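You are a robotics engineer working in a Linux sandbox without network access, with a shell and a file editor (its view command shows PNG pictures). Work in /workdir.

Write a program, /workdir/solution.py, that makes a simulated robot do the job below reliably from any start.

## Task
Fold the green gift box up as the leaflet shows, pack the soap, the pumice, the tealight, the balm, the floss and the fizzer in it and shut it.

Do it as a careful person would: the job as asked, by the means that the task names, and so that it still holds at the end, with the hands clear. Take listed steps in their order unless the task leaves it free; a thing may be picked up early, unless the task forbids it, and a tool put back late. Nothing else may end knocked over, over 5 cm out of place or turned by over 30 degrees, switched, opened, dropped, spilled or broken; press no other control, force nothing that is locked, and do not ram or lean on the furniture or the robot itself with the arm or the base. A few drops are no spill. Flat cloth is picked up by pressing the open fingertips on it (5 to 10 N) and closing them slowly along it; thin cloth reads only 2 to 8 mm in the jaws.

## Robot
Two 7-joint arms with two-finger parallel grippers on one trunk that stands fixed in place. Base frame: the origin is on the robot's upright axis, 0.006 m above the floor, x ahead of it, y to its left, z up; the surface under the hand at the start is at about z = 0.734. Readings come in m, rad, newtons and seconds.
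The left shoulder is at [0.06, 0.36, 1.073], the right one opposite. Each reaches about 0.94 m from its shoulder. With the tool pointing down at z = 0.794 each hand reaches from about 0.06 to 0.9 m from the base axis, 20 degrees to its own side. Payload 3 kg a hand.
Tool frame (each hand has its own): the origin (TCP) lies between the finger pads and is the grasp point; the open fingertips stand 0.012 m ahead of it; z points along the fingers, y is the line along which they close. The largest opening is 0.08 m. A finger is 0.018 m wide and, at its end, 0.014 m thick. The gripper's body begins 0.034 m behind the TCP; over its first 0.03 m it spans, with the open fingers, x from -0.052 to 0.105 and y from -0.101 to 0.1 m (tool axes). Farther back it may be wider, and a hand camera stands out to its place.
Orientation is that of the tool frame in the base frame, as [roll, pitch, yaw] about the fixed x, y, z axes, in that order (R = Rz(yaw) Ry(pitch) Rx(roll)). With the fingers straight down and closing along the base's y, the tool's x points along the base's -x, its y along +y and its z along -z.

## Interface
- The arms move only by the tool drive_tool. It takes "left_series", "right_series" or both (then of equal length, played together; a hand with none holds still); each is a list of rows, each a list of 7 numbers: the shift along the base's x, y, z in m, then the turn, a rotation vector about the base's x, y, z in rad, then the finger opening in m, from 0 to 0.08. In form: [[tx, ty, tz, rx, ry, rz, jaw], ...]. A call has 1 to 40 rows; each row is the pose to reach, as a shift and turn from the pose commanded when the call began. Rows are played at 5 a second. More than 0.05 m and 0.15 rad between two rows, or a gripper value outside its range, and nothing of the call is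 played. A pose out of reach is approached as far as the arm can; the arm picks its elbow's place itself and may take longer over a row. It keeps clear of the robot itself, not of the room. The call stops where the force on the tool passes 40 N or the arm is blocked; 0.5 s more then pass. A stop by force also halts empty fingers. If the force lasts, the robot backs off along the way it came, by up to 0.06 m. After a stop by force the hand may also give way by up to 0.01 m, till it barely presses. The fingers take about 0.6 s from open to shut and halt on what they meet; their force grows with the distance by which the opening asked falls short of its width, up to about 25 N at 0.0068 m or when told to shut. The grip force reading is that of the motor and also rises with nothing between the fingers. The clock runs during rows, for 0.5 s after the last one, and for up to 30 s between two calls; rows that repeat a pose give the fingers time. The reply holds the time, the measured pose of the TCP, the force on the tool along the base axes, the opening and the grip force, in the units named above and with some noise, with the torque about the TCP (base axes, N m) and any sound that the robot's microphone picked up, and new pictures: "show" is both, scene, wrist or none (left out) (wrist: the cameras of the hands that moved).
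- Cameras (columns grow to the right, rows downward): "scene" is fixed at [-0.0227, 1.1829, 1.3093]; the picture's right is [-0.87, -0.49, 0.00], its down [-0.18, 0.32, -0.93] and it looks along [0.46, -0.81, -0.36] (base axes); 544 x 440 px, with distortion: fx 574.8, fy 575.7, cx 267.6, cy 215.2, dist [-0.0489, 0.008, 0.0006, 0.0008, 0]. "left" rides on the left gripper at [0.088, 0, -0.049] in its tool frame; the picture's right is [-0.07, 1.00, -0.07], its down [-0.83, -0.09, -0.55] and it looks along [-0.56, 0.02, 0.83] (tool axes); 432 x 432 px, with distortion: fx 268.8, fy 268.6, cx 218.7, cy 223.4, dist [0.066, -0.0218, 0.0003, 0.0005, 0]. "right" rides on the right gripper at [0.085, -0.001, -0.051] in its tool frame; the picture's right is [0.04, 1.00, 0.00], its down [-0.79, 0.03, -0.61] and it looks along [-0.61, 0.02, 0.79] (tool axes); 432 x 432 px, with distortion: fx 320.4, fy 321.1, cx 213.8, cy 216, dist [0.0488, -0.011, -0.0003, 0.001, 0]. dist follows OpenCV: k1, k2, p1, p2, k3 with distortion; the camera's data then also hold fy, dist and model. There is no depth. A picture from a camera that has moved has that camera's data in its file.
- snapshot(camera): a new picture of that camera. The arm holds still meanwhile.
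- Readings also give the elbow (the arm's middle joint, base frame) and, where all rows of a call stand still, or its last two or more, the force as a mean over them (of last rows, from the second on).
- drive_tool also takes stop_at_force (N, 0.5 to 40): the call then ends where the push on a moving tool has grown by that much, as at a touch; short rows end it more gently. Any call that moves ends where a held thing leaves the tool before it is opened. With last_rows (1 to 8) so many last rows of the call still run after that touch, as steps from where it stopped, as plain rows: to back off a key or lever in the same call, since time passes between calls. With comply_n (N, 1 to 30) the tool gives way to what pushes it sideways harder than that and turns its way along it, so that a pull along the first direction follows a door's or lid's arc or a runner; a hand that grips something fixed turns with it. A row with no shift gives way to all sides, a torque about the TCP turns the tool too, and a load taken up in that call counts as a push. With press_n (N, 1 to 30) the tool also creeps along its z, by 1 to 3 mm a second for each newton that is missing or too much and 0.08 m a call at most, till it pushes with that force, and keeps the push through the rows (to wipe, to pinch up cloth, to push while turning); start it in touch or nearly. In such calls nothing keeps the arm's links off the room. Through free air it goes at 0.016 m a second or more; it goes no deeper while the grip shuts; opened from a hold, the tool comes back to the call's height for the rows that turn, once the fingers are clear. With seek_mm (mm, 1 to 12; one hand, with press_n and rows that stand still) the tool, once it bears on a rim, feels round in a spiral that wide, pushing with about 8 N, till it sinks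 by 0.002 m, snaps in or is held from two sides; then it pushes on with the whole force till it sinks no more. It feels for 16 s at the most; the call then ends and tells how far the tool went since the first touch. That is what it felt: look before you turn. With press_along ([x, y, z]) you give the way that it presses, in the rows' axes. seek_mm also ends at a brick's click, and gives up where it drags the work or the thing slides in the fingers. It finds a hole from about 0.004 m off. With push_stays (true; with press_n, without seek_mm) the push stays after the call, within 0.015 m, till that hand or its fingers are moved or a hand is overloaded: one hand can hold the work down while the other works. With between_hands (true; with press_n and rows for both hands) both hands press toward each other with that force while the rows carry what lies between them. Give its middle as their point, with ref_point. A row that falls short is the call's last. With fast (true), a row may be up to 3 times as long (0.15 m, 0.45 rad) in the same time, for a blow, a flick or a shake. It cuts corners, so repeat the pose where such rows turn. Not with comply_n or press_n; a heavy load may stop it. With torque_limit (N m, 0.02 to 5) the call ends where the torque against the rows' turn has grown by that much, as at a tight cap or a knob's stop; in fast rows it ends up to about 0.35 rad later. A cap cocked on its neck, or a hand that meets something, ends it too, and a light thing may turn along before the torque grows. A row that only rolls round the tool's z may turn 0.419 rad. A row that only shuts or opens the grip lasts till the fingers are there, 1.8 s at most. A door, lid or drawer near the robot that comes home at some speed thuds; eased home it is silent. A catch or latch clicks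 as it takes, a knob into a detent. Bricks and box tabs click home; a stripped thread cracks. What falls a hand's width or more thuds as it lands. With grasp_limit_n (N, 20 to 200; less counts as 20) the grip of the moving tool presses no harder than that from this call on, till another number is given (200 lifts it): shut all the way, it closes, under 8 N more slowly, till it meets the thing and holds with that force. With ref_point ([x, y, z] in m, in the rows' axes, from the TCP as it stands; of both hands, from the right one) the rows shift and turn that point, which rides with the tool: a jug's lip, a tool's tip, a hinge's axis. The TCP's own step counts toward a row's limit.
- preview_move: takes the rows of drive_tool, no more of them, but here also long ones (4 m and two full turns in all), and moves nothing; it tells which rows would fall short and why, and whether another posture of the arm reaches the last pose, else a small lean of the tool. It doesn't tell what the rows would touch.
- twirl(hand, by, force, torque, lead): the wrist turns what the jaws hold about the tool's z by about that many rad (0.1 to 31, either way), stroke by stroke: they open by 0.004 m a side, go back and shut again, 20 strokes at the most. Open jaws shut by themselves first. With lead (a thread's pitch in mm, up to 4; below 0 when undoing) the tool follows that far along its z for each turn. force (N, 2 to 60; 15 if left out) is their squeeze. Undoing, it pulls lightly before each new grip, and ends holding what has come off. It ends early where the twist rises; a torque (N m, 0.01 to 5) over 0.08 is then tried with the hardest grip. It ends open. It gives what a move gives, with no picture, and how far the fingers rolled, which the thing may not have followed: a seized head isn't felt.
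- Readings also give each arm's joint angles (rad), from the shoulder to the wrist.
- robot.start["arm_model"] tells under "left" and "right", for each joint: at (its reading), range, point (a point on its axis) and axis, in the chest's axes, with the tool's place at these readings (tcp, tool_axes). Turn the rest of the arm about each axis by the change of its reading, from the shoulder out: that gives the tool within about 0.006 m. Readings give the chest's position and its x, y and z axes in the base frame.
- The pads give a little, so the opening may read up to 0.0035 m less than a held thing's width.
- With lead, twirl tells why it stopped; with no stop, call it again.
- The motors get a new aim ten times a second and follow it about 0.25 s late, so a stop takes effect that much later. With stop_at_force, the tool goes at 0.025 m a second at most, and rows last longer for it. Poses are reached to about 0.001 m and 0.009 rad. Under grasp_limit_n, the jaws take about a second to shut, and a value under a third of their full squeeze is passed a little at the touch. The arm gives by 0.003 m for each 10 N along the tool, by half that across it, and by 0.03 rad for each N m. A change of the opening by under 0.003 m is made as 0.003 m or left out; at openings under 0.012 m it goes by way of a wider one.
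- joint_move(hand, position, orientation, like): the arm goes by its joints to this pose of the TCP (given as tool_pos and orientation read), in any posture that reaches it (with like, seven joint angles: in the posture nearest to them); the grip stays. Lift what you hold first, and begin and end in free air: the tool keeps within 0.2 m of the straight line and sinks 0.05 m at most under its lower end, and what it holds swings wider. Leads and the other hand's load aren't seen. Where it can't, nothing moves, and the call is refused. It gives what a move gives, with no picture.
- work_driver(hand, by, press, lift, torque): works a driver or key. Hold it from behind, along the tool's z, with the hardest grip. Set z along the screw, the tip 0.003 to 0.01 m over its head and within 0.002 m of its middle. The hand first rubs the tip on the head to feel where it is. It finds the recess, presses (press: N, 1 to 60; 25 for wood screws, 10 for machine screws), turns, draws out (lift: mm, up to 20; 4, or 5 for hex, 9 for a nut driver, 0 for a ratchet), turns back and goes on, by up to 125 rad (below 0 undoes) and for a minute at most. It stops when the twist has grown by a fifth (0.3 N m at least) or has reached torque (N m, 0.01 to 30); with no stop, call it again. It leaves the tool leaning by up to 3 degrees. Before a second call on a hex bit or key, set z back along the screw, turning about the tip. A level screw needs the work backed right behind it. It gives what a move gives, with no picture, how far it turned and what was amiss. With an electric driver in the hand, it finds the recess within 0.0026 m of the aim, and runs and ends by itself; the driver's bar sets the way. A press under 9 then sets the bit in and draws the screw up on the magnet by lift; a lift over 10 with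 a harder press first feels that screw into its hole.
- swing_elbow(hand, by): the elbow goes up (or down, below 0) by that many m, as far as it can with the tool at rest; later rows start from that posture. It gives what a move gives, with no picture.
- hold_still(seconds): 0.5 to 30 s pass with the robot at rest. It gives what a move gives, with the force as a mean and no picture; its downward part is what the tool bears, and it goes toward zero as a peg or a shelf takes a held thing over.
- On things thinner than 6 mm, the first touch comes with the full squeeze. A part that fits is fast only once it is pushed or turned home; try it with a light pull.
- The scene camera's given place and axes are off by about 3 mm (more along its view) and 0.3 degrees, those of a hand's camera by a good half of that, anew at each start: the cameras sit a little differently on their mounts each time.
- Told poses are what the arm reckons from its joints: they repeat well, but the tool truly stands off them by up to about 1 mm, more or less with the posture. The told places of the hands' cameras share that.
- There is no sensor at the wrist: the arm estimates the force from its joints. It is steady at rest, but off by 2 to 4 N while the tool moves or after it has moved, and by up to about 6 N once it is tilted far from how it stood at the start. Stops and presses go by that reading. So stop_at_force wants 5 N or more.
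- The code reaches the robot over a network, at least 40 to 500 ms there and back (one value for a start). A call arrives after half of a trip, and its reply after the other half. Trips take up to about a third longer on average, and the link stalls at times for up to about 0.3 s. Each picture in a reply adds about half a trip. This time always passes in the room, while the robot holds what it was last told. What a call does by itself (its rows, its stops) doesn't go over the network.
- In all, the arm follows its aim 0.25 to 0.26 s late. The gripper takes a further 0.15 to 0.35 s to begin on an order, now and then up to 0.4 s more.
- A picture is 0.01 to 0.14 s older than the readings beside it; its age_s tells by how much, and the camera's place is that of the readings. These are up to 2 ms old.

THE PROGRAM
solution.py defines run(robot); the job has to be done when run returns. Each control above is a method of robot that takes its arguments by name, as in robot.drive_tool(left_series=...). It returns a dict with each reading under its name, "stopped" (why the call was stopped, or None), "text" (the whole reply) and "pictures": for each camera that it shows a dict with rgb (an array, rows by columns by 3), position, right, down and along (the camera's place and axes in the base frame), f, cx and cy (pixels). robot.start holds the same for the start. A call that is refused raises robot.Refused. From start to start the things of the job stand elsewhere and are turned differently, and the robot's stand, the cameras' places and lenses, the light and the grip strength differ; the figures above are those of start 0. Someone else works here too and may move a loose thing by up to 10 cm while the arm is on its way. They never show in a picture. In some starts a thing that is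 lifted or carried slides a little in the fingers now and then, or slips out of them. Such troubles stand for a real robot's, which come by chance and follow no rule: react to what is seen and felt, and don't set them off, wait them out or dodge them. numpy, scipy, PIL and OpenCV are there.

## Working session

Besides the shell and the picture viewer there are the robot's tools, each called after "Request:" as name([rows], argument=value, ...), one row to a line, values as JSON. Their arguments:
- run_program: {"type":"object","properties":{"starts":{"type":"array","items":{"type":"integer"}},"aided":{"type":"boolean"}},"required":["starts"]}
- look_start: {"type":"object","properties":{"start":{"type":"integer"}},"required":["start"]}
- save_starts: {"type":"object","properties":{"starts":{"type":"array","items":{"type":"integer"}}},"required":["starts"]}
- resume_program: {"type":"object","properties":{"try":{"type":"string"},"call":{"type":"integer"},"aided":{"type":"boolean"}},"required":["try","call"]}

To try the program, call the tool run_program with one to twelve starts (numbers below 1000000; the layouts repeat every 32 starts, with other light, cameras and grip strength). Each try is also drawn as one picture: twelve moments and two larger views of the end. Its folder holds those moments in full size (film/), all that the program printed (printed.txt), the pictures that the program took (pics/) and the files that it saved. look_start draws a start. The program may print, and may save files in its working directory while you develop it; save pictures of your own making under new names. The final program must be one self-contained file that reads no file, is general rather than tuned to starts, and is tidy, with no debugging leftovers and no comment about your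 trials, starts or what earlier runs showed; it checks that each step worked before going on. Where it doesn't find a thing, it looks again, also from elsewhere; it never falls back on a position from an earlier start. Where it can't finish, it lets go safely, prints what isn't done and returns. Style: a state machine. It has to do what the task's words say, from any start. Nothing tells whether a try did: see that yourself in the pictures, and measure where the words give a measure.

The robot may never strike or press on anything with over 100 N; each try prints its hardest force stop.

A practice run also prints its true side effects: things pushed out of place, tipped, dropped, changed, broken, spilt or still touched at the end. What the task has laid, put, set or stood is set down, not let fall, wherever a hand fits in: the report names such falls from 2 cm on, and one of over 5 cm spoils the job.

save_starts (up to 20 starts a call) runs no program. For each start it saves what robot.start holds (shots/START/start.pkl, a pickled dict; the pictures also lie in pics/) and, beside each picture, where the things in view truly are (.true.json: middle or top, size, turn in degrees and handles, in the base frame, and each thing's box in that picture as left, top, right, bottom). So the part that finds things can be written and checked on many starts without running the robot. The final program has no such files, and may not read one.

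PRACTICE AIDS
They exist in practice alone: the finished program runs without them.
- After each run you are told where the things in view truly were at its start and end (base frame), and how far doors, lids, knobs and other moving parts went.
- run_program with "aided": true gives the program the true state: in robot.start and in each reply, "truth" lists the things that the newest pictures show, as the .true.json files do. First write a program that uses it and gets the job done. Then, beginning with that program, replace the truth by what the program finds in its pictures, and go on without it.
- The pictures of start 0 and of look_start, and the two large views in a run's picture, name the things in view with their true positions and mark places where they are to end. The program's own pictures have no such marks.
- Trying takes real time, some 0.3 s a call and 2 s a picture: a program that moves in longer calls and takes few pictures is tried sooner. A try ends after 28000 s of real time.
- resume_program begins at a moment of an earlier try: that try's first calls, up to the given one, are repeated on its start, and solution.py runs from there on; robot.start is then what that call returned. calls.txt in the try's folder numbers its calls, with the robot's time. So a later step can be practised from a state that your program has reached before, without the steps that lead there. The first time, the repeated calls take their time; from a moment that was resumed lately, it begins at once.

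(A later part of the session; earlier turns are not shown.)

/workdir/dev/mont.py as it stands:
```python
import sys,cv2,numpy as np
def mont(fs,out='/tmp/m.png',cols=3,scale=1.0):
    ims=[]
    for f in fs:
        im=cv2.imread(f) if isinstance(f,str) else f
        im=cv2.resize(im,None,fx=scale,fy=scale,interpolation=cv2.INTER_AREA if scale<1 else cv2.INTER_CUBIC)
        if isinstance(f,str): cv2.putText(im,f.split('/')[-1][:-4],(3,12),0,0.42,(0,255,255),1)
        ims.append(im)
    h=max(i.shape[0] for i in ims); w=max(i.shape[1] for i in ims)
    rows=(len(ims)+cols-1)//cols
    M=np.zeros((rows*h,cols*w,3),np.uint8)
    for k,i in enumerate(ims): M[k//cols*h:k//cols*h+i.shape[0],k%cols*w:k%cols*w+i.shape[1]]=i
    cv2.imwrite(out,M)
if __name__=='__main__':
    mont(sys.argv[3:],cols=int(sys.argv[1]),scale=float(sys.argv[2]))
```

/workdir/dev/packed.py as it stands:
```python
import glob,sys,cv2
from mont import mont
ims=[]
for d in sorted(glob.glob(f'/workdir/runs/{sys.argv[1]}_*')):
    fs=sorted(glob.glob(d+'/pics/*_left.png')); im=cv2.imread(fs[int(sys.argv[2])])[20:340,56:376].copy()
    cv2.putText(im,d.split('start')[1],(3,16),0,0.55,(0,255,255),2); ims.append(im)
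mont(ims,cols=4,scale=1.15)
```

View /tmp/m.png

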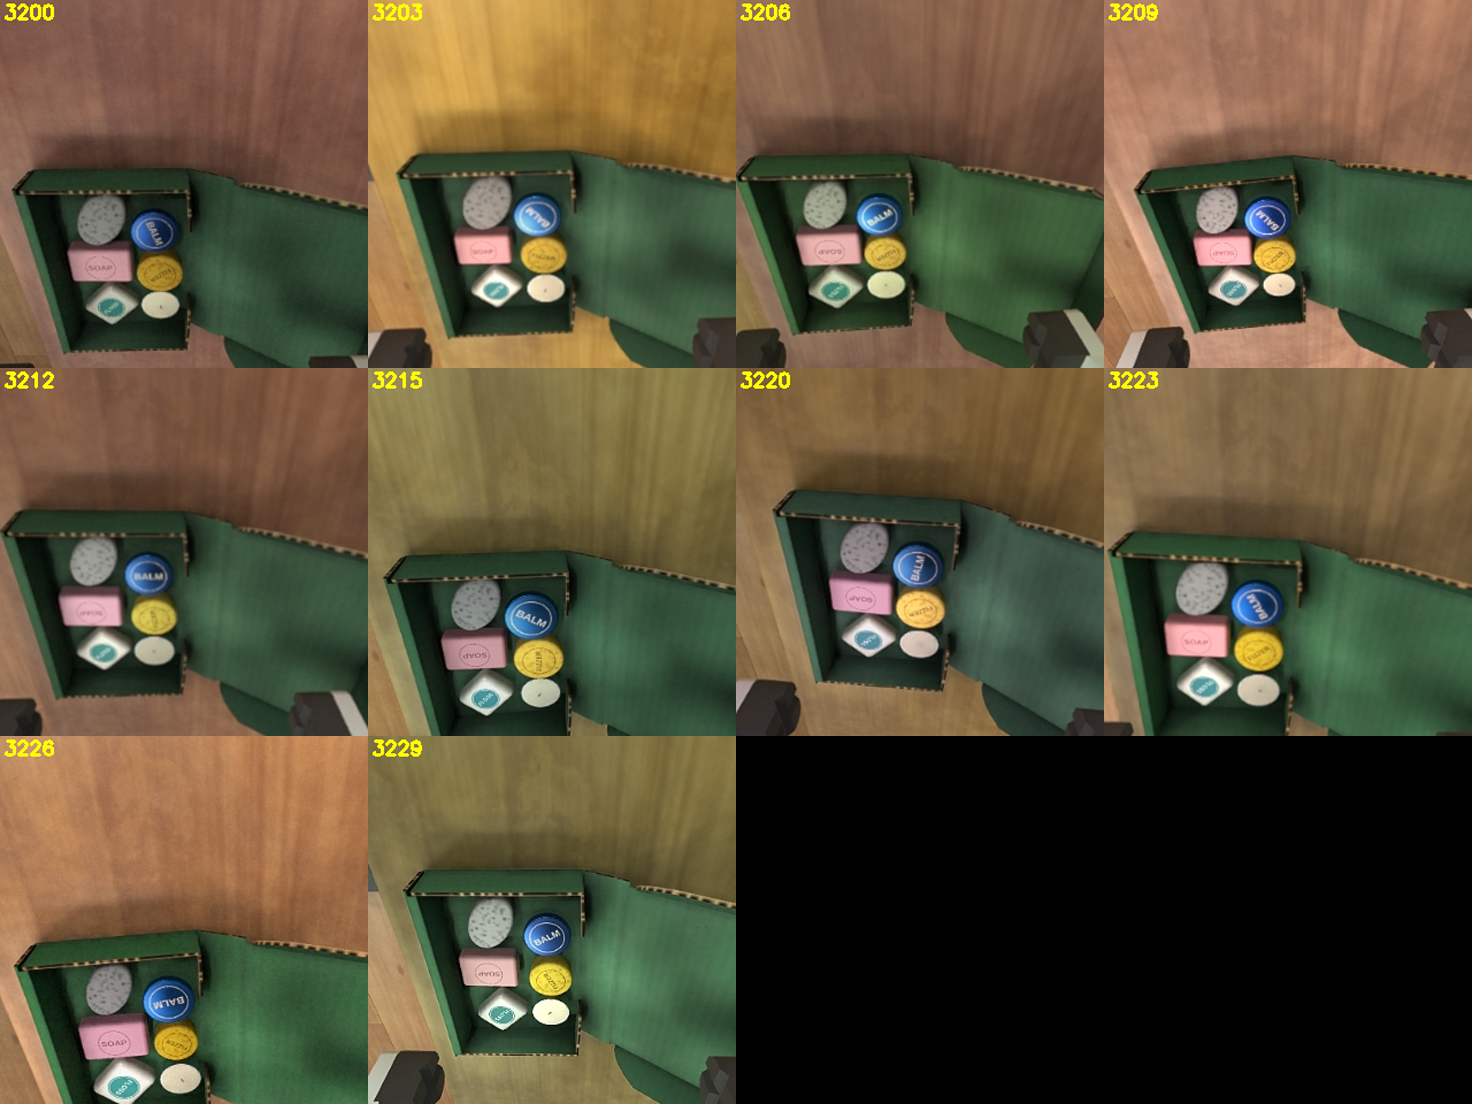

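```bash
cd /workdir && sed -n 1,40p solution.py; grep -n -i -E "open\(|pickle|truth|start ?[0-9]|run [0-9]|debug|trial|TODO|imwrite|np\.save|print\(" solution.py
```

```text
"""Fold the green gift box, pack the six things in it and shut it.

Lengths are in mm and angles in degrees. The box's own frame has its origin on the table under
the middle of its floor, x to the right and y toward the lid. A hand's pose is the vector
[x, y, z, heading, tilt, roll, jaw]; the heading is the side on which its camera stands.
"""
import copy
import itertools
import re
from collections import Counter
from contextlib import suppress
from dataclasses import dataclass, replace

import cv2
import numpy as np
from scipy.ndimage import map_coordinates
from scipy.optimize import minimize
from scipy.spatial import ConvexHull
from scipy.spatial.transform import Rotation

SIDE = {-1: 'left', 1: 'right'}
FLIP = np.diag([1.0, -1.0, -1.0])
TIP, HALF, THICK = 12.0, 8.7, 13.5      # a fingertip's lead on the TCP, half width and thickness
REACH = 785                             # how far from its shoulder an upright hand works
WEIGHTS = (1, 2.5, 1.5)                 # how much brightness, red to green and green to blue count in an edge


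class Trouble(Exception):
    """A step went wrong and may be tried again."""


class GiveUp(Exception):
    """The job can't be finished."""


# ---------------------------------------------------------------- geometry

def vec(*values):
    return np.array(values, float)

397:                    trial = box.changed(outer, move)
398:                    cover = trial.cover(views)
399:                    if cover > best + 5 and trial.overbend() <= box.overbend():
400:                        box, best = trial, cover
406:                trials = [box.folded({name: angle}) for angle in range(-48 if 'ear' in name else 0, 109, 3)]
407:                box = max(trials, key=lambda t: t.support(views, [name]) - abs(t.folds[name] - self.folds[name]) / 400)
1271:                    print(f'{state.__name__}: {trouble}')
1277:            print(f"Stopped: {reason}. Not done: {', '.join(self.to_do)}.")
1458:        print('The box is folded, packed and shut.')
```

Request:
run_program(starts=[6401,6404,6407,6410,6413,6418,6421,6424,6427,6430])

```text
start 6401: the program ran to its end; ended at 906 s after 396 calls; force stops 0; side effects: none; picture: runs/104_start6401/film.png
truly, at the start (base frame, m): green gift box middle [0.574, -0.001, 0.743], turned -83.0 degrees; soap middle [0.67, 0.163, 0.751], turned -133.0 degrees; green gift box inside top [0.576, 0.0, 0.744], turned -83.0 degrees; pumice middle [0.626, -0.322, 0.751], turned 113.0 degrees; tealight middle [0.621, -0.195, 0.749], turned 68.0 degrees; balm middle [0.742, -0.274, 0.75], turned 90.0 degrees; floss middle [0.504, 0.227, 0.749], turned 124.0 degrees; fizzer middle [0.616, 0.24, 0.751], turned 102.0 degrees; green gift box right side middle [0.588, -0.11, 0.743], turned to 0.0 degrees (shut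 90.0, open 0.0); green gift box left side middle [0.561, 0.109, 0.743], turned to 0.0 degrees (shut 90.0, open 0.0); green gift box left front ear middle [0.477, 0.098, 0.743], turned to 0.0 degrees (shut 90.0, open 0.0); green gift box right back ear middle [0.67, -0.1, 0.743], turned to 0.0 degrees (shut 90.0, open 0.0); green gift box right front ear middle [0.505, -0.121, 0.743], turned to 0.0 degrees (shut 90.0, open 0.0); green gift box left back ear middle [0.642, 0.119, 0.743], turned to 0.0 degrees (shut 90.0, open 0.0); green gift box right lid wing middle [0.75, -0.08, 0.743], turned to 0.0 degrees (shut 90.0, open 0.0); green gift box front wall middle [0.492, -0.011, 0.743], turned to -0.0 degrees (shut 90.0, open 0.0)
truly, at the end (base frame, m): green gift box middle [0.576, 0.011, 0.743], turned -84.0 degrees; green gift box inside top [0.577, 0.011, 0.744], turned -84.0 degrees; green gift box right lid wing middle [0.589, -0.076, 0.768], turned to 87.6 degrees (shut 90.0, open 0.0); green gift box left lid wing middle [0.571, 0.099, 0.768], turned to 87.3 degrees (shut 90.0, open 0.0); green gift box right side middle [0.585, -0.079, 0.762], turned to 91.6 degrees (shut 90.0, open 0.0); green gift box left side middle [0.567, 0.102, 0.762], turned to 90.6 degrees (shut 90.0, open 0.0); green gift box lid middle [0.583, 0.012, 0.782], turned to 92.5 degrees (shut 90.0, open 0.0); green gift box back wall middle [0.641, 0.018, 0.762], turned to 86.5 degrees (shut 90.0, open 0.0); green gift box wall top middle [0.515, 0.005, 0.781], turned to 91.9 degrees (shut 90.0, open 0.0); green gift box lid flap middle [0.523, 0.006, 0.768], turned to 86.3 degrees (shut 90.0, open 0.0); green gift box inner wall middle [0.519, 0.005, 0.762], turned to 87.0 degrees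 (shut 90.0, open 0.0); green gift box front wall middle [0.512, 0.005, 0.762], turned to 89.2 degrees (shut 90.0, open 0.0)
truly, parts that move: green gift box right side turns from 90 (shut) to 0 (open) degrees: 0 at the start, 0 to 154.5 on the way, 91.6 at the end; green gift box left side turns from 90 (shut) to 0 (open) degrees: 0 at the start, 0 to 155.9 on the way, 90.6 at the end; green gift box left front ear turns from 90 (shut) to 0 (open) degrees: 0 at the start, -64.1 to 157.1 on the way, 89.5 at the end; green gift box right back ear turns from 90 (shut) to 0 (open) degrees: 0 at the start, -59.5 to 154 on the way, 89.3 at the end; green gift box right front ear turns from 90 (shut) to 0 (open) degrees: 0 at the start, -59.5 to 160.7 on the way, 89.5 at the end; green gift box left back ear turns from 90 (shut) to 0 (open) degrees: 0 at the start, -64 to 155.4 on the way, 89.3 at the end; green gift box right lid wing turns from 90 (shut) to 0 (open) degrees: 0 at the start, -0.3 to 108.3 on the way, 87.6 at the end; green gift box front wall turns from 90 (shut) to 0 (open) degrees: -0 at the start, -0 to 91.5 on the way, 89.2 at the end
raise_sides: stopped in row 9 (left hand): the held thing left the tool; the commanded pose is now the measured one
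The box is folded, packed and shut.

start 6404: the program ran to its end; ended at 793 s after 381 calls; force stops 0; side effects: none; picture: runs/104_start6404/film.png
truly, at the start (base frame, m): green gift box middle [0.625, 0.028, 0.743], turned -60.0 degrees; soap middle [0.451, 0.105, 0.75], turned -160.0 degrees; green gift box inside top [0.627, 0.029, 0.744], turned -60.0 degrees; pumice middle [0.692, -0.254, 0.751], turned 142.0 degrees; tealight middle [0.51, -0.228, 0.749], turned -138.0 degrees; balm middle [0.478, 0.297, 0.75], turned -163.0 degrees; floss middle [0.564, -0.318, 0.75], turned -3.0 degrees; fizzer middle [0.596, 0.224, 0.75], turned -63.0 degrees; green gift box left side middle [0.57, 0.124, 0.743], turned to 0.0 degrees (shut 90.0, open 0.0); green gift box left back ear middle [0.642, 0.165, 0.743], turned to 0.0 degrees (shut 90.0, open 0.0); green gift box left front ear middle [0.497, 0.082, 0.743], turned to 0.0 degrees (shut 90.0, open 0.0); green gift box left lid wing middle [0.718, 0.197, 0.743], turned to 0.0 degrees (shut 90.0, open 0.0); green gift box right front ear middle [0.607, -0.109, 0.743], turned to 0.0 degrees (shut 90.0, open 0.0); green gift box back wall middle [0.698, 0.07, 0.743], turned to -0.0 degrees (shut 90.0, open 0.0); green gift box front wall middle [0.553, -0.013, 0.743], turned to -0.0 degrees (shut 90.0, open 0.0); green gift box right side middle [0.68, -0.068, 0.743], turned to 0.0 degrees (shut 90.0, open 0.0)
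truly, at the end (base frame, m): green gift box inside top [0.522, 0.012, 0.744], turned -83.0 degrees; green gift box right lid wing middle [0.536, -0.075, 0.768], turned to 87.4 degrees (shut 90.0, open 0.0); green gift box left lid wing middle [0.514, 0.099, 0.768], turned to 87.4 degrees (shut 90.0, open 0.0); green gift box right side middle [0.532, -0.079, 0.762], turned to 91.1 degrees (shut 90.0, open 0.0); green gift box left side middle [0.509, 0.102, 0.762], turned to 91.0 degrees (shut 90.0, open 0.0); green gift box lid middle [0.528, 0.012, 0.782], turned to 92.6 degrees (shut 90.0, open 0.0); green gift box back wall middle [0.585, 0.02, 0.762], turned to 86.5 degrees (shut 90.0, open 0.0); green gift box wall top middle [0.46, 0.004, 0.781], turned to 92.5 degrees (shut 90.0, open 0.0); green gift box lid flap middle [0.468, 0.005, 0.768], turned to 86.2 degrees (shut 90.0, open 0.0); green gift box inner wall middle [0.464, 0.004, 0.762], turned to 86.5 degrees (shut 90.0, open 0.0); green gift box front wall middle [0.457, 0.003, 0.762], turned to 89.2 degrees (shut 90.0, open 0.0); leaflet middle [1.002, 0.022, 0.874], turned -95.0 degrees
truly, parts that move: green gift box left side turns from 90 (shut) to 0 (open) degrees: 0 at the start, -0.1 to 155.8 on the way, 91 at the end; green gift box left back ear turns from 90 (shut) to 0 (open) degrees: 0 at the start, -64 to 153.4 on the way, 89.3 at the end; green gift box left front ear turns from 90 (shut) to 0 (open) degrees: 0 at the start, -64 to 159.5 on the way, 89.5 at the end; green gift box left lid wing turns from 90 (shut) to 0 (open) degrees: 0 at the start, 0 to 104 on the way, 87.4 at the end; green gift box right front ear turns from 90 (shut) to 0 (open) degrees: 0 at the start, -63.9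 to 161.1 on the way, 89.5 at the end; green gift box back wall turns from 90 (shut) to 0 (open) degrees: -0 at the start, -0.1 to 90.7 on the way, 86.5 at the end; green gift box front wall turns from 90 (shut) to 0 (open) degrees: -0 at the start, -0.1 to 91.6 on the way, 89.2 at the end; green gift box right side turns from 90 (shut) to 0 (open) degrees: 0 at the start, 0 to 155.8 on the way, 91.1 at the end
The box is folded, packed and shut.

start 6407: the program ran to its end; ended at 1030 s after 448 calls; force stops 0; side effects: none; picture: runs/104_start6407/film.png
truly, at the start (base frame, m): green gift box middle [0.568, 0.012, 0.743], turned -111.0 degrees; soap middle [0.749, 0.186, 0.751], turned 145.0 degrees; green gift box inside top [0.57, 0.011, 0.745], turned -111.0 degrees; pumice middle [0.395, 0.244, 0.751], turned 177.0 degrees; tealight middle [0.528, -0.158, 0.75], turned 146.0 degrees; balm middle [0.608, -0.187, 0.751], turned -88.0 degrees; floss middle [0.455, -0.206, 0.75], turned -57.0 degrees; fizzer middle [0.449, 0.308, 0.752], turned 121.0 degrees; green gift box right back ear middle [0.606, -0.12, 0.743], turned to 0.0 degrees (shut 90.0, open 0.0); green gift box left front ear middle [0.528, 0.145, 0.743], turned to 0.0 degrees (shut 90.0, open 0.0); green gift box right lid wing middle [0.686, -0.14, 0.743], turned to 0.0 degrees (shut 90.0, open 0.0); green gift box right side middle [0.529, -0.092, 0.743], turned to 0.0 degrees (shut 90.0, open 0.0); green gift box left side middle [0.607, 0.116, 0.743], turned to 0.0 degrees (shut 90.0, open 0.0); green gift box inner wall middle [0.449, 0.057, 0.743], turned to 0.0 degrees (shut 90.0, open 0.0); green gift box wall top middle [0.469, 0.049, 0.743], turned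 to -0.0 degrees (shut 90.0, open 0.0); green gift box front wall middle [0.49, 0.041, 0.743], turned to -0.0 degrees (shut 90.0, open 0.0)
truly, at the end (base frame, m): green gift box inside top [0.477, 0.016, 0.745], turned -84.0 degrees; green gift box right lid wing middle [0.489, -0.071, 0.768], turned to 87.5 degrees (shut 90.0, open 0.0); green gift box left lid wing middle [0.471, 0.103, 0.768], turned to 87.6 degrees (shut 90.0, open 0.0); green gift box right side middle [0.485, -0.075, 0.763], turned to 91.5 degrees (shut 90.0, open 0.0); green gift box left side middle [0.466, 0.106, 0.763], turned to 91.6 degrees (shut 90.0, open 0.0); green gift box lid middle [0.483, 0.016, 0.782], turned to 92.9 degrees (shut 90.0, open 0.0); green gift box back wall middle [0.541, 0.022, 0.763], turned to 86.5 degrees (shut 90.0, open 0.0); green gift box wall top middle [0.415, 0.009, 0.781], turned to 95.0 degrees (shut 90.0, open 0.0); green gift box lid flap middle [0.423, 0.01, 0.768], turned to 86.1 degrees (shut 90.0, open 0.0); green gift box inner wall middle [0.419, 0.01, 0.762], turned to 83.9 degrees (shut 90.0, open 0.0); green gift box front wall middle [0.412, 0.009, 0.763], turned to 89.2 degrees (shut 90.0, open 0.0)
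truly, parts that move: green gift box right back ear turns from 90 (shut) to 0 (open) degrees: 0 at the start, -61.4 to 161.2 on the way, 89.3 at the end; green gift box left front ear turns from 90 (shut) to 0 (open) degrees: 0 at the start, -67.5 to 162.1 on the way, 89.5 at the end; green gift box right lid wing turns from 90 (shut) to 0 (open) degrees: 0 at the start, -0.3 to 103.9 on the way, 87.5 at the end; green gift box right side turns from 90 (shut) to 0 (open) degrees: 0 at the start, 0 to 155 on the way, 91.5 at the end; green gift box left side turns from 90 (shut) to 0 (open) degrees: 0 at the start, 0 to 156.9 on the way, 91.6 at the end; green gift box inner wall turns from 90 (shut) to 0 (open) degrees: 0 at the start, 0 to 104.8 on the way, 83.9 at the end; green gift box wall top turns from 90 (shut) to 0 (open) degrees: -0 at the start, -0 to 98.3 on the way, 95 at the end; green gift box front wall turns from 90 (shut) to 0 (open) degrees: -0 at the start, -0 to 91.7 on the way, 89.2 at the end
pack: the soap is no longer under the hand
The box is folded, packed and shut.

start 6410: the program ran to its end; ended at 1004 s after 414 calls; force stops 0; side effects: none; picture: runs/104_start6410/film.png
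truly, at the start (base frame, m): green gift box middle [0.567, -0.193, 0.733], turned -52.0 degrees; soap middle [0.657, 0.117, 0.74], turned -72.0 degrees; green gift box inside top [0.568, -0.192, 0.734], turned -52.0 degrees; pumice middle [0.558, -0.563, 0.741], turned -51.0 degrees; tealight middle [0.502, -0.403, 0.739], turned 83.0 degrees; balm middle [0.556, 0.187, 0.741], turned 161.0 degrees; floss middle [0.548, 0.062, 0.74], turned 121.0 degrees; fizzer middle [0.638, -0.414, 0.741], turned 123.0 degrees; green gift box inner wall middle [0.466, -0.271, 0.733], turned to 0.0 degrees (shut 90.0, open 0.0); green gift box right front ear middle [0.568, -0.332, 0.733], turned to 0.0 degrees (shut 90.0, open 0.0); green gift box wall top middle [0.483, -0.258, 0.733], turned to -0.0 degrees (shut 90.0, open 0.0); green gift box front wall middle [0.501, -0.244, 0.733], turned to -0.0 degrees (shut 90.0, open 0.0); green gift box right side middle [0.635, -0.281, 0.733], turned to 0.0 degrees (shut 90.0, open 0.0); green gift box left front ear middle [0.433, -0.157, 0.733], turned to 0.0 degrees (shut 90.0, open 0.0); green gift box left side middle [0.499, -0.105, 0.733], turned to 0.0 degrees (shut 90.0, open 0.0); green gift box left back ear middle [0.565, -0.055, 0.733], turned to 0.0 degrees (shut 90.0, open 0.0)
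truly, at the end (base frame, m): green gift box inside top [0.516, -0.006, 0.734], turned -93.0 degrees; green gift box left lid wing middle [0.524, 0.081, 0.757], turned to 87.5 degrees (shut 90.0, open 0.0); green gift box right lid wing middle [0.515, -0.094, 0.757], turned to 87.3 degrees (shut 90.0, open 0.0); green gift box left side middle [0.52, 0.085, 0.752], turned to 91.4 degrees (shut 90.0, open 0.0); green gift box right side middle [0.51, -0.097, 0.752], turned to 90.8 degrees (shut 90.0, open 0.0); green gift box lid middle [0.522, -0.006, 0.771], turned to 93.2 degrees (shut 90.0, open 0.0); green gift box back wall middle [0.58, -0.009, 0.752], turned to 86.6 degrees (shut 90.0, open 0.0); green gift box wall top middle [0.454, -0.003, 0.771], turned to 85.7 degrees (shut 90.0, open 0.0); green gift box lid flap middle [0.462, -0.003, 0.756], turned to 84.9 degrees (shut 90.0, open 0.0); green gift box inner wall middle [0.457, -0.003, 0.753], turned to 94.2 degrees (shut 90.0, open 0.0); green gift box front wall middle [0.45, -0.002, 0.752], turned to 89.3 degrees (shut 90.0, open 0.0); leaflet middle [0.962, -0.242, 0.864], turned -94.0 degrees
truly, parts that move: green gift box inner wall turns from 90 (shut) to 0 (open) degrees: 0 at the start, 0 to 109.9 on the way, 94.2 at the end; green gift box right front ear turns from 90 (shut) to 0 (open) degrees: 0 at the start, -61.4 to 159.2 on the way, 89.5 at the end; green gift box wall top turns from 90 (shut) to 0 (open) degrees: -0 at the start, -0 to 98.5 on the way, 85.7 at the end; green gift box front wall turns from 90 (shut) to 0 (open) degrees: -0 at the start, -0.1 to 91.5 on the way, 89.3 at the end; green gift box right side turns from 90 (shut) to 0 (open) degrees: 0 at the start, 0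 to 155 on the way, 90.8 at the end; green gift box left front ear turns from 90 (shut) to 0 (open) degrees: 0 at the start, -63.5 to 159.8 on the way, 89.5 at the end; green gift box left side turns from 90 (shut) to 0 (open) degrees: 0 at the start, 0 to 155.7 on the way, 91.4 at the end; green gift box left back ear turns from 90 (shut) to 0 (open) degrees: 0 at the start, -63.4 to 156.5 on the way, 89.3 at the end
pack: the soap is no longer under the hand
The box is folded, packed and shut.

start 6413: the program ran to its end; ended at 822 s after 392 calls; force stops 0; side effects: none; picture: runs/104_start6413/film.png
truly, at the start (base frame, m): green gift box middle [0.533, -0.126, 0.747], turned -80.0 degrees; soap middle [0.725, -0.306, 0.755], turned -114.0 degrees; green gift box inside top [0.534, -0.126, 0.748], turned -80.0 degrees; pumice middle [0.543, -0.299, 0.754], turned 10.0 degrees; tealight middle [0.62, 0.235, 0.753], turned 91.0 degrees; balm middle [0.585, 0.107, 0.755], turned -56.0 degrees; floss middle [0.64, -0.297, 0.754], turned -60.0 degrees; fizzer middle [0.437, 0.213, 0.755], turned 12.0 degrees; green gift box right side middle [0.551, -0.236, 0.747], turned to 0.0 degrees (shut 90.0, open 0.0); green gift box right front ear middle [0.468, -0.249, 0.747], turned to 0.0 degrees (shut 90.0, open 0.0); green gift box right back ear middle [0.632, -0.221, 0.747], turned to 0.0 degrees (shut 90.0, open 0.0); green gift box front wall middle [0.451, -0.14, 0.747], turned to -0.0 degrees (shut 90.0, open 0.0); green gift box wall top middle [0.428, -0.144, 0.747], turned to -0.0 degrees (shut 90.0, open 0.0); green gift box inner wall middle [0.407, -0.148, 0.747], turned to -0.0 degrees (shut 90.0, open 0.0); green gift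 box back wall middle [0.615, -0.113, 0.747], turned to -0.0 degrees (shut 90.0, open 0.0); green gift box right lid wing middle [0.711, -0.199, 0.747], turned to 0.0 degrees (shut 90.0, open 0.0)
truly, at the end (base frame, m): green gift box inside top [0.492, 0.01, 0.748], turned -88.0 degrees; green gift box right lid wing middle [0.497, -0.078, 0.772], turned to 87.3 degrees (shut 90.0, open 0.0); green gift box left lid wing middle [0.492, 0.097, 0.772], turned to 87.3 degrees (shut 90.0, open 0.0); green gift box right side middle [0.493, -0.082, 0.766], turned to 90.7 degrees (shut 90.0, open 0.0); green gift box left side middle [0.487, 0.101, 0.766], turned to 90.6 degrees (shut 90.0, open 0.0); green gift box lid middle [0.497, 0.01, 0.786], turned to 92.7 degrees (shut 90.0, open 0.0); green gift box back wall middle [0.555, 0.012, 0.766], turned to 86.5 degrees (shut 90.0, open 0.0); green gift box wall top middle [0.429, 0.008, 0.785], turned to 95.0 degrees (shut 90.0, open 0.0); green gift box lid flap middle [0.437, 0.008, 0.772], turned to 86.2 degrees (shut 90.0, open 0.0); green gift box inner wall middle [0.433, 0.008, 0.766], turned to 84.0 degrees (shut 90.0, open 0.0); green gift box front wall middle [0.426, 0.008, 0.766], turned to 89.2 degrees (shut 90.0, open 0.0); leaflet middle [0.933, -0.1, 0.878], turned -81.0 degrees
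truly, parts that move: green gift box right side turns from 90 (shut) to 0 (open) degrees: 0 at the start, 0 to 155.6 on the way, 90.7 at the end; green gift box right front ear turns from 90 (shut) to 0 (open) degrees: 0 at the start, -63.3 to 159 on the way, 89.5 at the end; green gift box right back ear turns from 90 (shut) to 0 (open) degrees: 0 at the start, -63.2 to 155 on the way, 89.3 at the end; green gift box front wall turns from 90 (shut) to 0 (open) degrees: -0 at the start, -0.1 to 91.4 on the way, 89.2 at the end; green gift box wall top turns from 90 (shut) to 0 (open) degrees: -0 at the start, -0 to 98.2 on the way, 95 at the end; green gift box inner wall turns from 90 (shut) to 0 (open) degrees: -0 at the start, -0 to 110 on the way, 84 at the end; green gift box back wall turns from 90 (shut) to 0 (open) degrees: -0 at the start, -0.1 to 90.7 on the way, 86.5 at the end; green gift box right lid wing turns from 90 (shut) to 0 (open) degrees: 0 at the start, 0 to 103.8 on the way, 87.3 at the end
The box is folded, packed and shut.

start 6418: the program ran to its end; ended at 859 s after 382 calls; force stops 0; side effects: none; picture: runs/104_start6418/film.png
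truly, at the start (base frame, m): green gift box middle [0.494, 0.023, 0.732], turned -120.0 degrees; soap middle [0.722, -0.252, 0.74], turned 49.0 degrees; green gift box inside top [0.496, 0.022, 0.733], turned -120.0 degrees; pumice middle [0.559, -0.266, 0.74], turned -149.0 degrees; tealight middle [0.726, 0.241, 0.738], turned 28.0 degrees; balm middle [0.44, -0.244, 0.739], turned -57.0 degrees; floss middle [0.564, 0.166, 0.739], turned -88.0 degrees; fizzer middle [0.505, 0.252, 0.739], turned -119.0 degrees; green gift box left side middle [0.549, 0.119, 0.732], turned to 0.0 degrees (shut 90.0, open 0.0); green gift box left front ear middle [0.475, 0.16, 0.732], turned to 0.0 degrees (shut 90.0, open 0.0); green gift box left back ear middle [0.62, 0.078, 0.732], turned to 0.0 degrees (shut 90.0, open 0.0); green gift box right back ear middle [0.512, -0.114, 0.732], turned to 0.0 degrees (shut 90.0, open 0.0); green gift box right lid wing middle [0.587, -0.146, 0.732], turned to 0.0 degrees (shut 90.0, open 0.0); green gift box right side middle [0.44, -0.073, 0.732], turned to 0.0 degrees (shut 90.0, open 0.0); green gift box left lid wing middle [0.687, 0.03, 0.732], turned to 0.0 degrees (shut 90.0, open 0.0); green gift box front wall middle [0.422, 0.064, 0.732], turned to -0.0 degrees (shut 90.0, open 0.0)
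truly, at the end (base frame, m): green gift box middle [0.477, -0.003, 0.732], turned -89.0 degrees; green gift box inside top [0.479, -0.003, 0.733], turned -89.0 degrees; green gift box right lid wing middle [0.483, -0.091, 0.757], turned to 87.6 degrees (shut 90.0, open 0.0); green gift box left lid wing middle [0.481, 0.085, 0.757], turned to 87.5 degrees (shut 90.0, open 0.0); green gift box right side middle [0.478, -0.094, 0.751], turned to 91.7 degrees (shut 90.0, open 0.0); green gift box left side middle [0.476, 0.088, 0.751], turned to 91.5 degrees (shut 90.0, open 0.0); green gift box lid middle [0.484, -0.003, 0.771], turned to 92.6 degrees (shut 90.0, open 0.0); green gift box back wall middle [0.542, -0.002, 0.751], turned to 86.5 degrees (shut 90.0, open 0.0); green gift box wall top middle [0.416, -0.004, 0.77], turned to 90.1 degrees (shut 90.0, open 0.0); green gift box lid flap middle [0.424, -0.004, 0.757], turned to 86.1 degrees (shut 90.0, open 0.0); green gift box inner wall middle [0.42, -0.004, 0.751], turned to 89.1 degrees (shut 90.0, open 0.0); green gift box front wall middle [0.413, -0.004, 0.751], turned to 89.2 degrees (shut 90.0, open 0.0); leaflet middle [0.944, 0.008, 0.863], turned -72.0 degrees
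truly, parts that move: green gift box left side turns from 90 (shut) to 0 (open) degrees: 0 at the start, -0.1 to 156.7 on the way, 91.5 at the end; green gift box left front ear turns from 90 (shut) to 0 (open) degrees: 0 at the start, -66.9 to 161.2 on the way, 89.5 at the end; green gift box left back ear turns from 90 (shut) to 0 (open) degrees: 0 at the start, -66.9 to 155.8 on the way, 89.3 at the end; green gift box right back ear turns from 90 (shut) to 0 (open) degrees: 0 at the start, -62.7 to 155.7 on the way, 89.3 at the end; green gift box right lid wing turns from 90 (shut) to 0 (open) degrees: 0 at the start, -0.3 to 106.4 on the way, 87.6 at the end; green gift box right side turns from 90 (shut) to 0 (open) degrees: 0 at the start, -0.1 to 155.5 on the way, 91.7 at the end; green gift box left lid wing turns from 90 (shut) to 0 (open) degrees: 0 at the start, -0.2 to 103.8 on the way, 87.5 at the end; green gift box front wall turns from 90 (shut) to 0 (open) degrees: -0 at the start, -0.1 to 91.6 on the way, 89.2 at the end
The box is folded, packed and shut.

start 6421: the program ran to its end; ended at 912 s after 452 calls; force stops 0; side effects: none; picture: runs/104_start6421/film.png
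truly, at the start (base frame, m): green gift box middle [0.526, -0.164, 0.751], turned -81.0 degrees; soap middle [0.53, -0.385, 0.758], turned 132.0 degrees; green gift box inside top [0.528, -0.164, 0.752], turned -81.0 degrees; pumice middle [0.463, 0.245, 0.758], turned -70.0 degrees; tealight middle [0.496, -0.503, 0.757], turned 96.0 degrees; balm middle [0.429, 0.079, 0.759], turned -94.0 degrees; floss middle [0.457, -0.359, 0.758], turned -163.0 degrees; fizzer middle [0.507, 0.047, 0.759], turned -127.0 degrees; green gift box right front ear middle [0.461, -0.287, 0.751], turned to 0.0 degrees (shut 90.0, open 0.0); green gift box right side middle [0.544, -0.273, 0.751], turned to 0.0 degrees (shut 90.0, open 0.0); green gift box left back ear middle [0.59, -0.042, 0.751], turned to 0.0 degrees (shut 90.0, open 0.0); green gift box left lid wing middle [0.672, -0.038, 0.751], turned to 0.0 degrees (shut 90.0, open 0.0); green gift box inner wall middle [0.4, -0.185, 0.751], turned to 0.0 degrees (shut 90.0, open 0.0); green gift box wall top middle [0.422, -0.181, 0.751], turned to -0.0 degrees (shut 90.0, open 0.0); green gift box front wall middle [0.444, -0.177, 0.751], turned to -0.0 degrees (shut 90.0, open 0.0); green gift box left side middle [0.508, -0.055, 0.751], turned to 0.0 degrees (shut 90.0, open 0.0)
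truly, at the end (base frame, m): green gift box middle [0.443, 0.017, 0.751], turned -87.0 degrees; green gift box inside top [0.444, 0.017, 0.752], turned -87.0 degrees; green gift box left lid wing middle [0.443, 0.104, 0.775], turned to 87.5 degrees (shut 90.0, open 0.0); green gift box right lid wing middle [0.452, -0.071, 0.775], turned to 87.5 degrees (shut 90.0, open 0.0); green gift box left side middle [0.438, 0.108, 0.77], turned to 91.5 degrees (shut 90.0, open 0.0); green gift box right side middle [0.448, -0.074, 0.77], turned to 91.2 degrees (shut 90.0, open 0.0); green gift box lid middle [0.45, 0.017, 0.789], turned to 92.8 degrees (shut 90.0, open 0.0); green gift box back wall middle [0.508, 0.02, 0.77], turned to 86.5 degrees (shut 90.0, open 0.0); green gift box wall top middle [0.382, 0.014, 0.789], turned to 92.2 degrees (shut 90.0, open 0.0); green gift box lid flap middle [0.39, 0.014, 0.775], turned to 84.6 degrees (shut 90.0, open 0.0); green gift box inner wall middle [0.385, 0.014, 0.77], turned to 88.4 degrees (shut 90.0, open 0.0); green gift box front wall middle [0.378, 0.013, 0.77], turned to 89.3 degrees (shut 90.0, open 0.0)
truly, parts that move: green gift box right front ear turns from 90 (shut) to 0 (open) degrees: 0 at the start, -64 to 158.6 on the way, 89.5 at the end; green gift box right side turns from 90 (shut) to 0 (open) degrees: 0 at the start, 0 to 155.8 on the way, 91.2 at the end; green gift box left back ear turns from 90 (shut) to 0 (open) degrees: 0 at the start, -67.7 to 155.6 on the way, 89.3 at the end; green gift box left lid wing turns from 90 (shut) to 0 (open) degrees: 0 at the start, -0.1 to 109.1 on the way, 87.5 at the end; green gift box inner wall turns from 90 (shut) to 0 (open) degrees: 0 at the start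, 0 to 108.6 on the way, 88.4 at the end; green gift box wall top turns from 90 (shut) to 0 (open) degrees: -0 at the start, -0 to 98.5 on the way, 92.2 at the end; green gift box front wall turns from 90 (shut) to 0 (open) degrees: -0 at the start, -0.1 to 91.6 on the way, 89.3 at the end; green gift box left side turns from 90 (shut) to 0 (open) degrees: 0 at the start, 0 to 157 on the way, 91.5 at the end
raise_sides: the balm is no longer under the hand
The box is folded, packed and shut.

start 6424: the program ran to its end; ended at 845 s after 385 calls; force stops 0; side effects: none; picture: runs/104_start6424/film.png
truly, at the start (base frame, m): green gift box middle [0.602, 0.003, 0.747], turned -96.0 degrees; soap middle [0.562, 0.367, 0.754], turned -137.0 degrees; green gift box inside top [0.603, 0.003, 0.748], turned -96.0 degrees; pumice middle [0.491, -0.189, 0.756], turned 140.0 degrees; tealight middle [0.536, 0.239, 0.754], turned 140.0 degrees; balm middle [0.522, -0.31, 0.754], turned -125.0 degrees; floss middle [0.687, -0.172, 0.754], turned -48.0 degrees; fizzer middle [0.72, 0.34, 0.755], turned -84.0 degrees; green gift box left front ear middle [0.53, 0.122, 0.747], turned to 0.0 degrees (shut 90.0, open 0.0); green gift box left side middle [0.614, 0.113, 0.747], turned to 0.0 degrees (shut 90.0, open 0.0); green gift box inner wall middle [0.475, 0.017, 0.747], turned to 0.0 degrees (shut 90.0, open 0.0); green gift box wall top middle [0.497, 0.015, 0.747], turned to -0.0 degrees (shut 90.0, open 0.0); green gift box right front ear middle [0.505, -0.097, 0.747], turned to 0.0 degrees (shut 90.0, open 0.0); green gift box front wall middle [0.519, 0.012, 0.747], turned to -0.0 degrees (shut 90.0, open 0.0); green gift box right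 side middle [0.589, -0.107, 0.747], turned to 0.0 degrees (shut 90.0, open 0.0); green gift box left back ear middle [0.696, 0.103, 0.747], turned to 0.0 degrees (shut 90.0, open 0.0)
truly, at the end (base frame, m): green gift box inside top [0.547, 0.002, 0.748], turned -91.0 degrees; green gift box left lid wing middle [0.551, 0.09, 0.772], turned to 87.6 degrees (shut 90.0, open 0.0); green gift box right lid wing middle [0.548, -0.085, 0.772], turned to 87.5 degrees (shut 90.0, open 0.0); green gift box left side middle [0.547, 0.093, 0.766], turned to 91.6 degrees (shut 90.0, open 0.0); green gift box right side middle [0.543, -0.089, 0.766], turned to 91.4 degrees (shut 90.0, open 0.0); green gift box lid middle [0.552, 0.002, 0.786], turned to 92.6 degrees (shut 90.0, open 0.0); green gift box back wall middle [0.61, 0.001, 0.766], turned to 86.5 degrees (shut 90.0, open 0.0); green gift box wall top middle [0.484, 0.004, 0.785], turned to 93.5 degrees (shut 90.0, open 0.0); green gift box lid flap middle [0.492, 0.003, 0.772], turned to 86.3 degrees (shut 90.0, open 0.0); green gift box inner wall middle [0.488, 0.003, 0.766], turned to 85.4 degrees (shut 90.0, open 0.0); green gift box front wall middle [0.481, 0.004, 0.766], turned to 89.2 degrees (shut 90.0, open 0.0)
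truly, parts that move: green gift box left front ear turns from 90 (shut) to 0 (open) degrees: 0 at the start, -66.8 to 160.2 on the way, 89.5 at the end; green gift box left side turns from 90 (shut) to 0 (open) degrees: 0 at the start, 0 to 156.7 on the way, 91.6 at the end; green gift box inner wall turns from 90 (shut) to 0 (open) degrees: 0 at the start, 0 to 109.8 on the way, 85.4 at the end; green gift box wall top turns from 90 (shut) to 0 (open) degrees: -0 at the start, -0 to 98.7 on the way, 93.5 at the end; green gift box right front ear turns from 90 (shut) to 0 (open) degrees: 0 at the start, -61 to 161.8 on the way, 89.5 at the end; green gift box front wall turns from 90 (shut) to 0 (open) degrees: -0 at the start, -0 to 91.7 on the way, 89.2 at the end; green gift box right side turns from 90 (shut) to 0 (open) degrees: 0 at the start, 0 to 154.9 on the way, 91.4 at the end; green gift box left back ear turns from 90 (shut) to 0 (open) degrees: 0 at the start, -66.8 to 153.9 on the way, 89.3 at the end
The box is folded, packed and shut.

start 6427: the program ran to its end; ended at 752 s after 361 calls; force stops 0; side effects: none; picture: runs/104_start6427/film.png
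truly, at the start (base frame, m): green gift box middle [0.569, 0.106, 0.743], turned -86.0 degrees; soap middle [0.697, 0.343, 0.75], turned -92.0 degrees; green gift box inside top [0.571, 0.106, 0.744], turned -86.0 degrees; pumice middle [0.55, -0.274, 0.751], turned 87.0 degrees; tealight middle [0.629, 0.334, 0.75], turned 158.0 degrees; balm middle [0.637, -0.231, 0.751], turned -108.0 degrees; floss middle [0.469, 0.378, 0.75], turned -27.0 degrees; fizzer middle [0.562, -0.111, 0.751], turned -25.0 degrees; green gift box left front ear middle [0.478, 0.211, 0.743], turned to 0.0 degrees (shut 90.0, open 0.0); green gift box left side middle [0.562, 0.216, 0.743], turned to 0.0 degrees (shut 90.0, open 0.0); green gift box wall top middle [0.464, 0.099, 0.743], turned to -0.0 degrees (shut 90.0, open 0.0); green gift box inner wall middle [0.442, 0.098, 0.743], turned to 0.0 degrees (shut 90.0, open 0.0); green gift box front wall middle [0.486, 0.101, 0.743], turned to -0.0 degrees (shut 90.0, open 0.0); green gift box left back ear middle [0.645, 0.221, 0.743], turned to 0.0 degrees (shut 90.0, open 0.0); green gift box right front ear middle [0.492, -0.01, 0.743], turned to 0.0 degrees (shut 90.0, open 0.0); green gift box right side middle [0.576, -0.005, 0.743], turned to 0.0 degrees (shut 90.0, open 0.0)
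truly, at the end (base frame, m): green gift box middle [0.534, 0.008, 0.743], turned -85.0 degrees; green gift box inside top [0.535, 0.009, 0.744], turned -85.0 degrees; green gift box right lid wing middle [0.546, -0.078, 0.768], turned to 87.5 degrees (shut 90.0, open 0.0); green gift box left lid wing middle [0.53, 0.096, 0.768], turned to 87.5 degrees (shut 90.0, open 0.0); green gift box right side middle [0.542, -0.082, 0.762], turned to 91.5 degrees (shut 90.0, open 0.0); green gift box left side middle [0.525, 0.099, 0.762], turned to 91.5 degrees (shut 90.0, open 0.0); green gift box lid middle [0.541, 0.009, 0.782], turned to 92.5 degrees (shut 90.0, open 0.0); green gift box back wall middle [0.599, 0.014, 0.762], turned to 86.5 degrees (shut 90.0, open 0.0); green gift box wall top middle [0.473, 0.003, 0.781], turned to 89.5 degrees (shut 90.0, open 0.0); green gift box lid flap middle [0.481, 0.004, 0.768], turned to 86.3 degrees (shut 90.0, open 0.0); green gift box inner wall middle [0.477, 0.003, 0.762], turned to 89.5 degrees (shut 90.0, open 0.0); green gift box front wall middle [0.47, 0.003, 0.762], turned to 89.2 degrees (shut 90.0, open 0.0); leaflet middle [0.982, 0.092, 0.874], turned -84.0 degrees
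truly, parts that move: green gift box left front ear turns from 90 (shut) to 0 (open) degrees: 0 at the start, -60.8 to 160.3 on the way, 89.5 at the end; green gift box left side turns from 90 (shut) to 0 (open) degrees: 0 at the start, 0 to 154.8 on the way, 91.5 at the end; green gift box wall top turns from 90 (shut) to 0 (open) degrees: -0 at the start, -0 to 98.8 on the way, 89.5 at the end; green gift box inner wall turns from 90 (shut) to 0 (open) degrees: 0 at the start, 0 to 108.4 on the way, 89.5 at the end; green gift box front wall turns from 90 (shut) to 0 (open) degrees: -0 at the start, -0.1 to 91.5 on the way, 89.2 at the end; green gift box left back ear turns from 90 (shut) to 0 (open) degrees: 0 at the start, -60.7 to 154.5 on the way, 89.3 at the end; green gift box right front ear turns from 90 (shut) to 0 (open) degrees: 0 at the start, -64.1 to 157.7 on the way, 89.5 at the end; green gift box right side turns from 90 (shut) to 0 (open) degrees: 0 at the start, 0 to 155.9 on the way, 91.5 at the end
The box is folded, packed and shut.

start 6430: the program ran to its end; ended at 1061 s after 447 calls; force stops 0; side effects: none; picture: runs/104_start6430/film.png
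truly, at the start (base frame, m): green gift box middle [0.666, 0.097, 0.745], turned -173.0 degrees; soap middle [0.71, 0.418, 0.753], turned 74.0 degrees; green gift box inside top [0.666, 0.095, 0.747], turned -173.0 degrees; pumice middle [0.636, 0.398, 0.754], turned 129.0 degrees; tealight middle [0.558, 0.283, 0.752], turned 169.0 degrees; balm middle [0.847, -0.201, 0.753], turned 175.0 degrees; floss middle [0.592, -0.197, 0.753], turned 11.0 degrees; fizzer middle [0.847, 0.031, 0.752], turned 46.0 degrees; green gift box right lid wing middle [0.585, -0.078, 0.745], turned to 0.0 degrees (shut 90.0, open 0.0); green gift box right back ear middle [0.566, 0.002, 0.745], turned to 0.0 degrees (shut 90.0, open 0.0); green gift box lid middle [0.685, -0.064, 0.745], turned to -0.0 degrees (shut 90.0, open 0.0); green gift box lid flap middle [0.694, -0.137, 0.745], turned to 0.0 degrees (shut 90.0, open 0.0); green gift box inner wall middle [0.651, 0.223, 0.745], turned to 0.0 degrees (shut 90.0, open 0.0); green gift box right side middle [0.556, 0.084, 0.745], turned to 0.0 degrees (shut 90.0, open 0.0); green gift box back wall middle [0.676, 0.014, 0.745], turned to -0.0 degrees (shut 90.0, open 0.0); green gift box wall top middle [0.654, 0.202, 0.745], turned to -0.0 degrees (shut 90.0, open 0.0)
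truly, at the end (base frame, m): green gift box middle [0.579, 0.011, 0.745], turned -84.0 degrees; green gift box inside top [0.581, 0.011, 0.747], turned -84.0 degrees; green gift box right lid wing middle [0.593, -0.076, 0.769], turned to 87.3 degrees (shut 90.0, open 0.0); green gift box left lid wing middle [0.575, 0.098, 0.769], turned to 87.1 degrees (shut 90.0, open 0.0); green gift box right side middle [0.589, -0.08, 0.764], turned to 90.8 degrees (shut 90.0, open 0.0); green gift box left side middle [0.57, 0.102, 0.764], turned to 90.2 degrees (shut 90.0, open 0.0); green gift box lid middle [0.586, 0.011, 0.783], turned to 93.4 degrees (shut 90.0, open 0.0); green gift box back wall middle [0.644, 0.017, 0.764], turned to 86.6 degrees (shut 90.0, open 0.0); green gift box wall top middle [0.519, 0.004, 0.783], turned to 89.6 degrees (shut 90.0, open 0.0); green gift box lid flap middle [0.527, 0.005, 0.768], turned to 85.6 degrees (shut 90.0, open 0.0); green gift box inner wall middle [0.522, 0.005, 0.765], turned to 89.4 degrees (shut 90.0, open 0.0); green gift box front wall middle [0.515, 0.004, 0.764], turned to 89.2 degrees (shut 90.0, open 0.0)
truly, parts that move: green gift box right lid wing turns from 90 (shut) to 0 (open) degrees: 0 at the start, -0.3 to 105.3 on the way, 87.3 at the end; green gift box right back ear turns from 90 (shut) to 0 (open) degrees: 0 at the start, -62.7 to 152.4 on the way, 89.3 at the end; green gift box lid turns from 90 (shut) to 0 (open) degrees: -0 at the start, -0.2 to 93.4 on the way, 93.4 at the end; green gift box lid flap turns from 90 (shut) to 0 (open) degrees: 0 at the start, -8.8 to 108 on the way, 85.6 at the end; green gift box inner wall turns from 90 (shut) to 0 (open) degrees: 0 at the start, 0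 to 109.2 on the way, 89.4 at the end; green gift box right side turns from 90 (shut) to 0 (open) degrees: 0 at the start, 0 to 155.4 on the way, 90.8 at the end; green gift box back wall turns from 90 (shut) to 0 (open) degrees: -0 at the start, -0.2 to 90.7 on the way, 86.6 at the end; green gift box wall top turns from 90 (shut) to 0 (open) degrees: -0 at the start, -0 to 98.3 on the way, 89.6 at the end
pack: the balm is no longer under the hand
The box is folded, packed and shut.
```

```bash
cd /workdir/dev; python packed.py 104 -2; cp /tmp/m.png /tmp/a.png; python packed.py 104 -1; cp /tmp/m.png /tmp/b.png; python packed.py 103 -1; cp /tmp/m.png /tmp/c.png; python - <<'E'
import cv2,numpy as np
a,b,c=[cv2.imread(f'/tmp/{n}.png') for n in 'abc']
h=lambda i:cv2.resize(i,(a.shape[1]//2,a.shape[0]//2),interpolation=cv2.INTER_AREA)
cv2.imwrite('/tmp/m.png',np.vstack([a,np.hstack([h(b),h(c)])]))
E
cd ..; md5sum solution.py runs/10[234]_*/solution.py | cut -c1-32 | sort | uniq -c
echo slips; cat runs/10[234]_*/printed.txt | grep -c 'left the tool'; grep -l 'left the tool' runs/10[234]_*/printed.txt | wc -l
echo moved; cat runs/10[234]_*/printed.txt | grep -c 'no longer under'; grep -l 'no longer under' runs/10[234]_*/printed.txt | wc -l
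echo other; cat runs/10[234]_*/printed.txt | grep -v -E 'left the tool|no longer under' | sort | uniq -c
```

```text
     33 54b695321f97feaabdd22051de46850d
slips
12
8
moved
11
11
other
     32 The box is folded, packed and shut.
```

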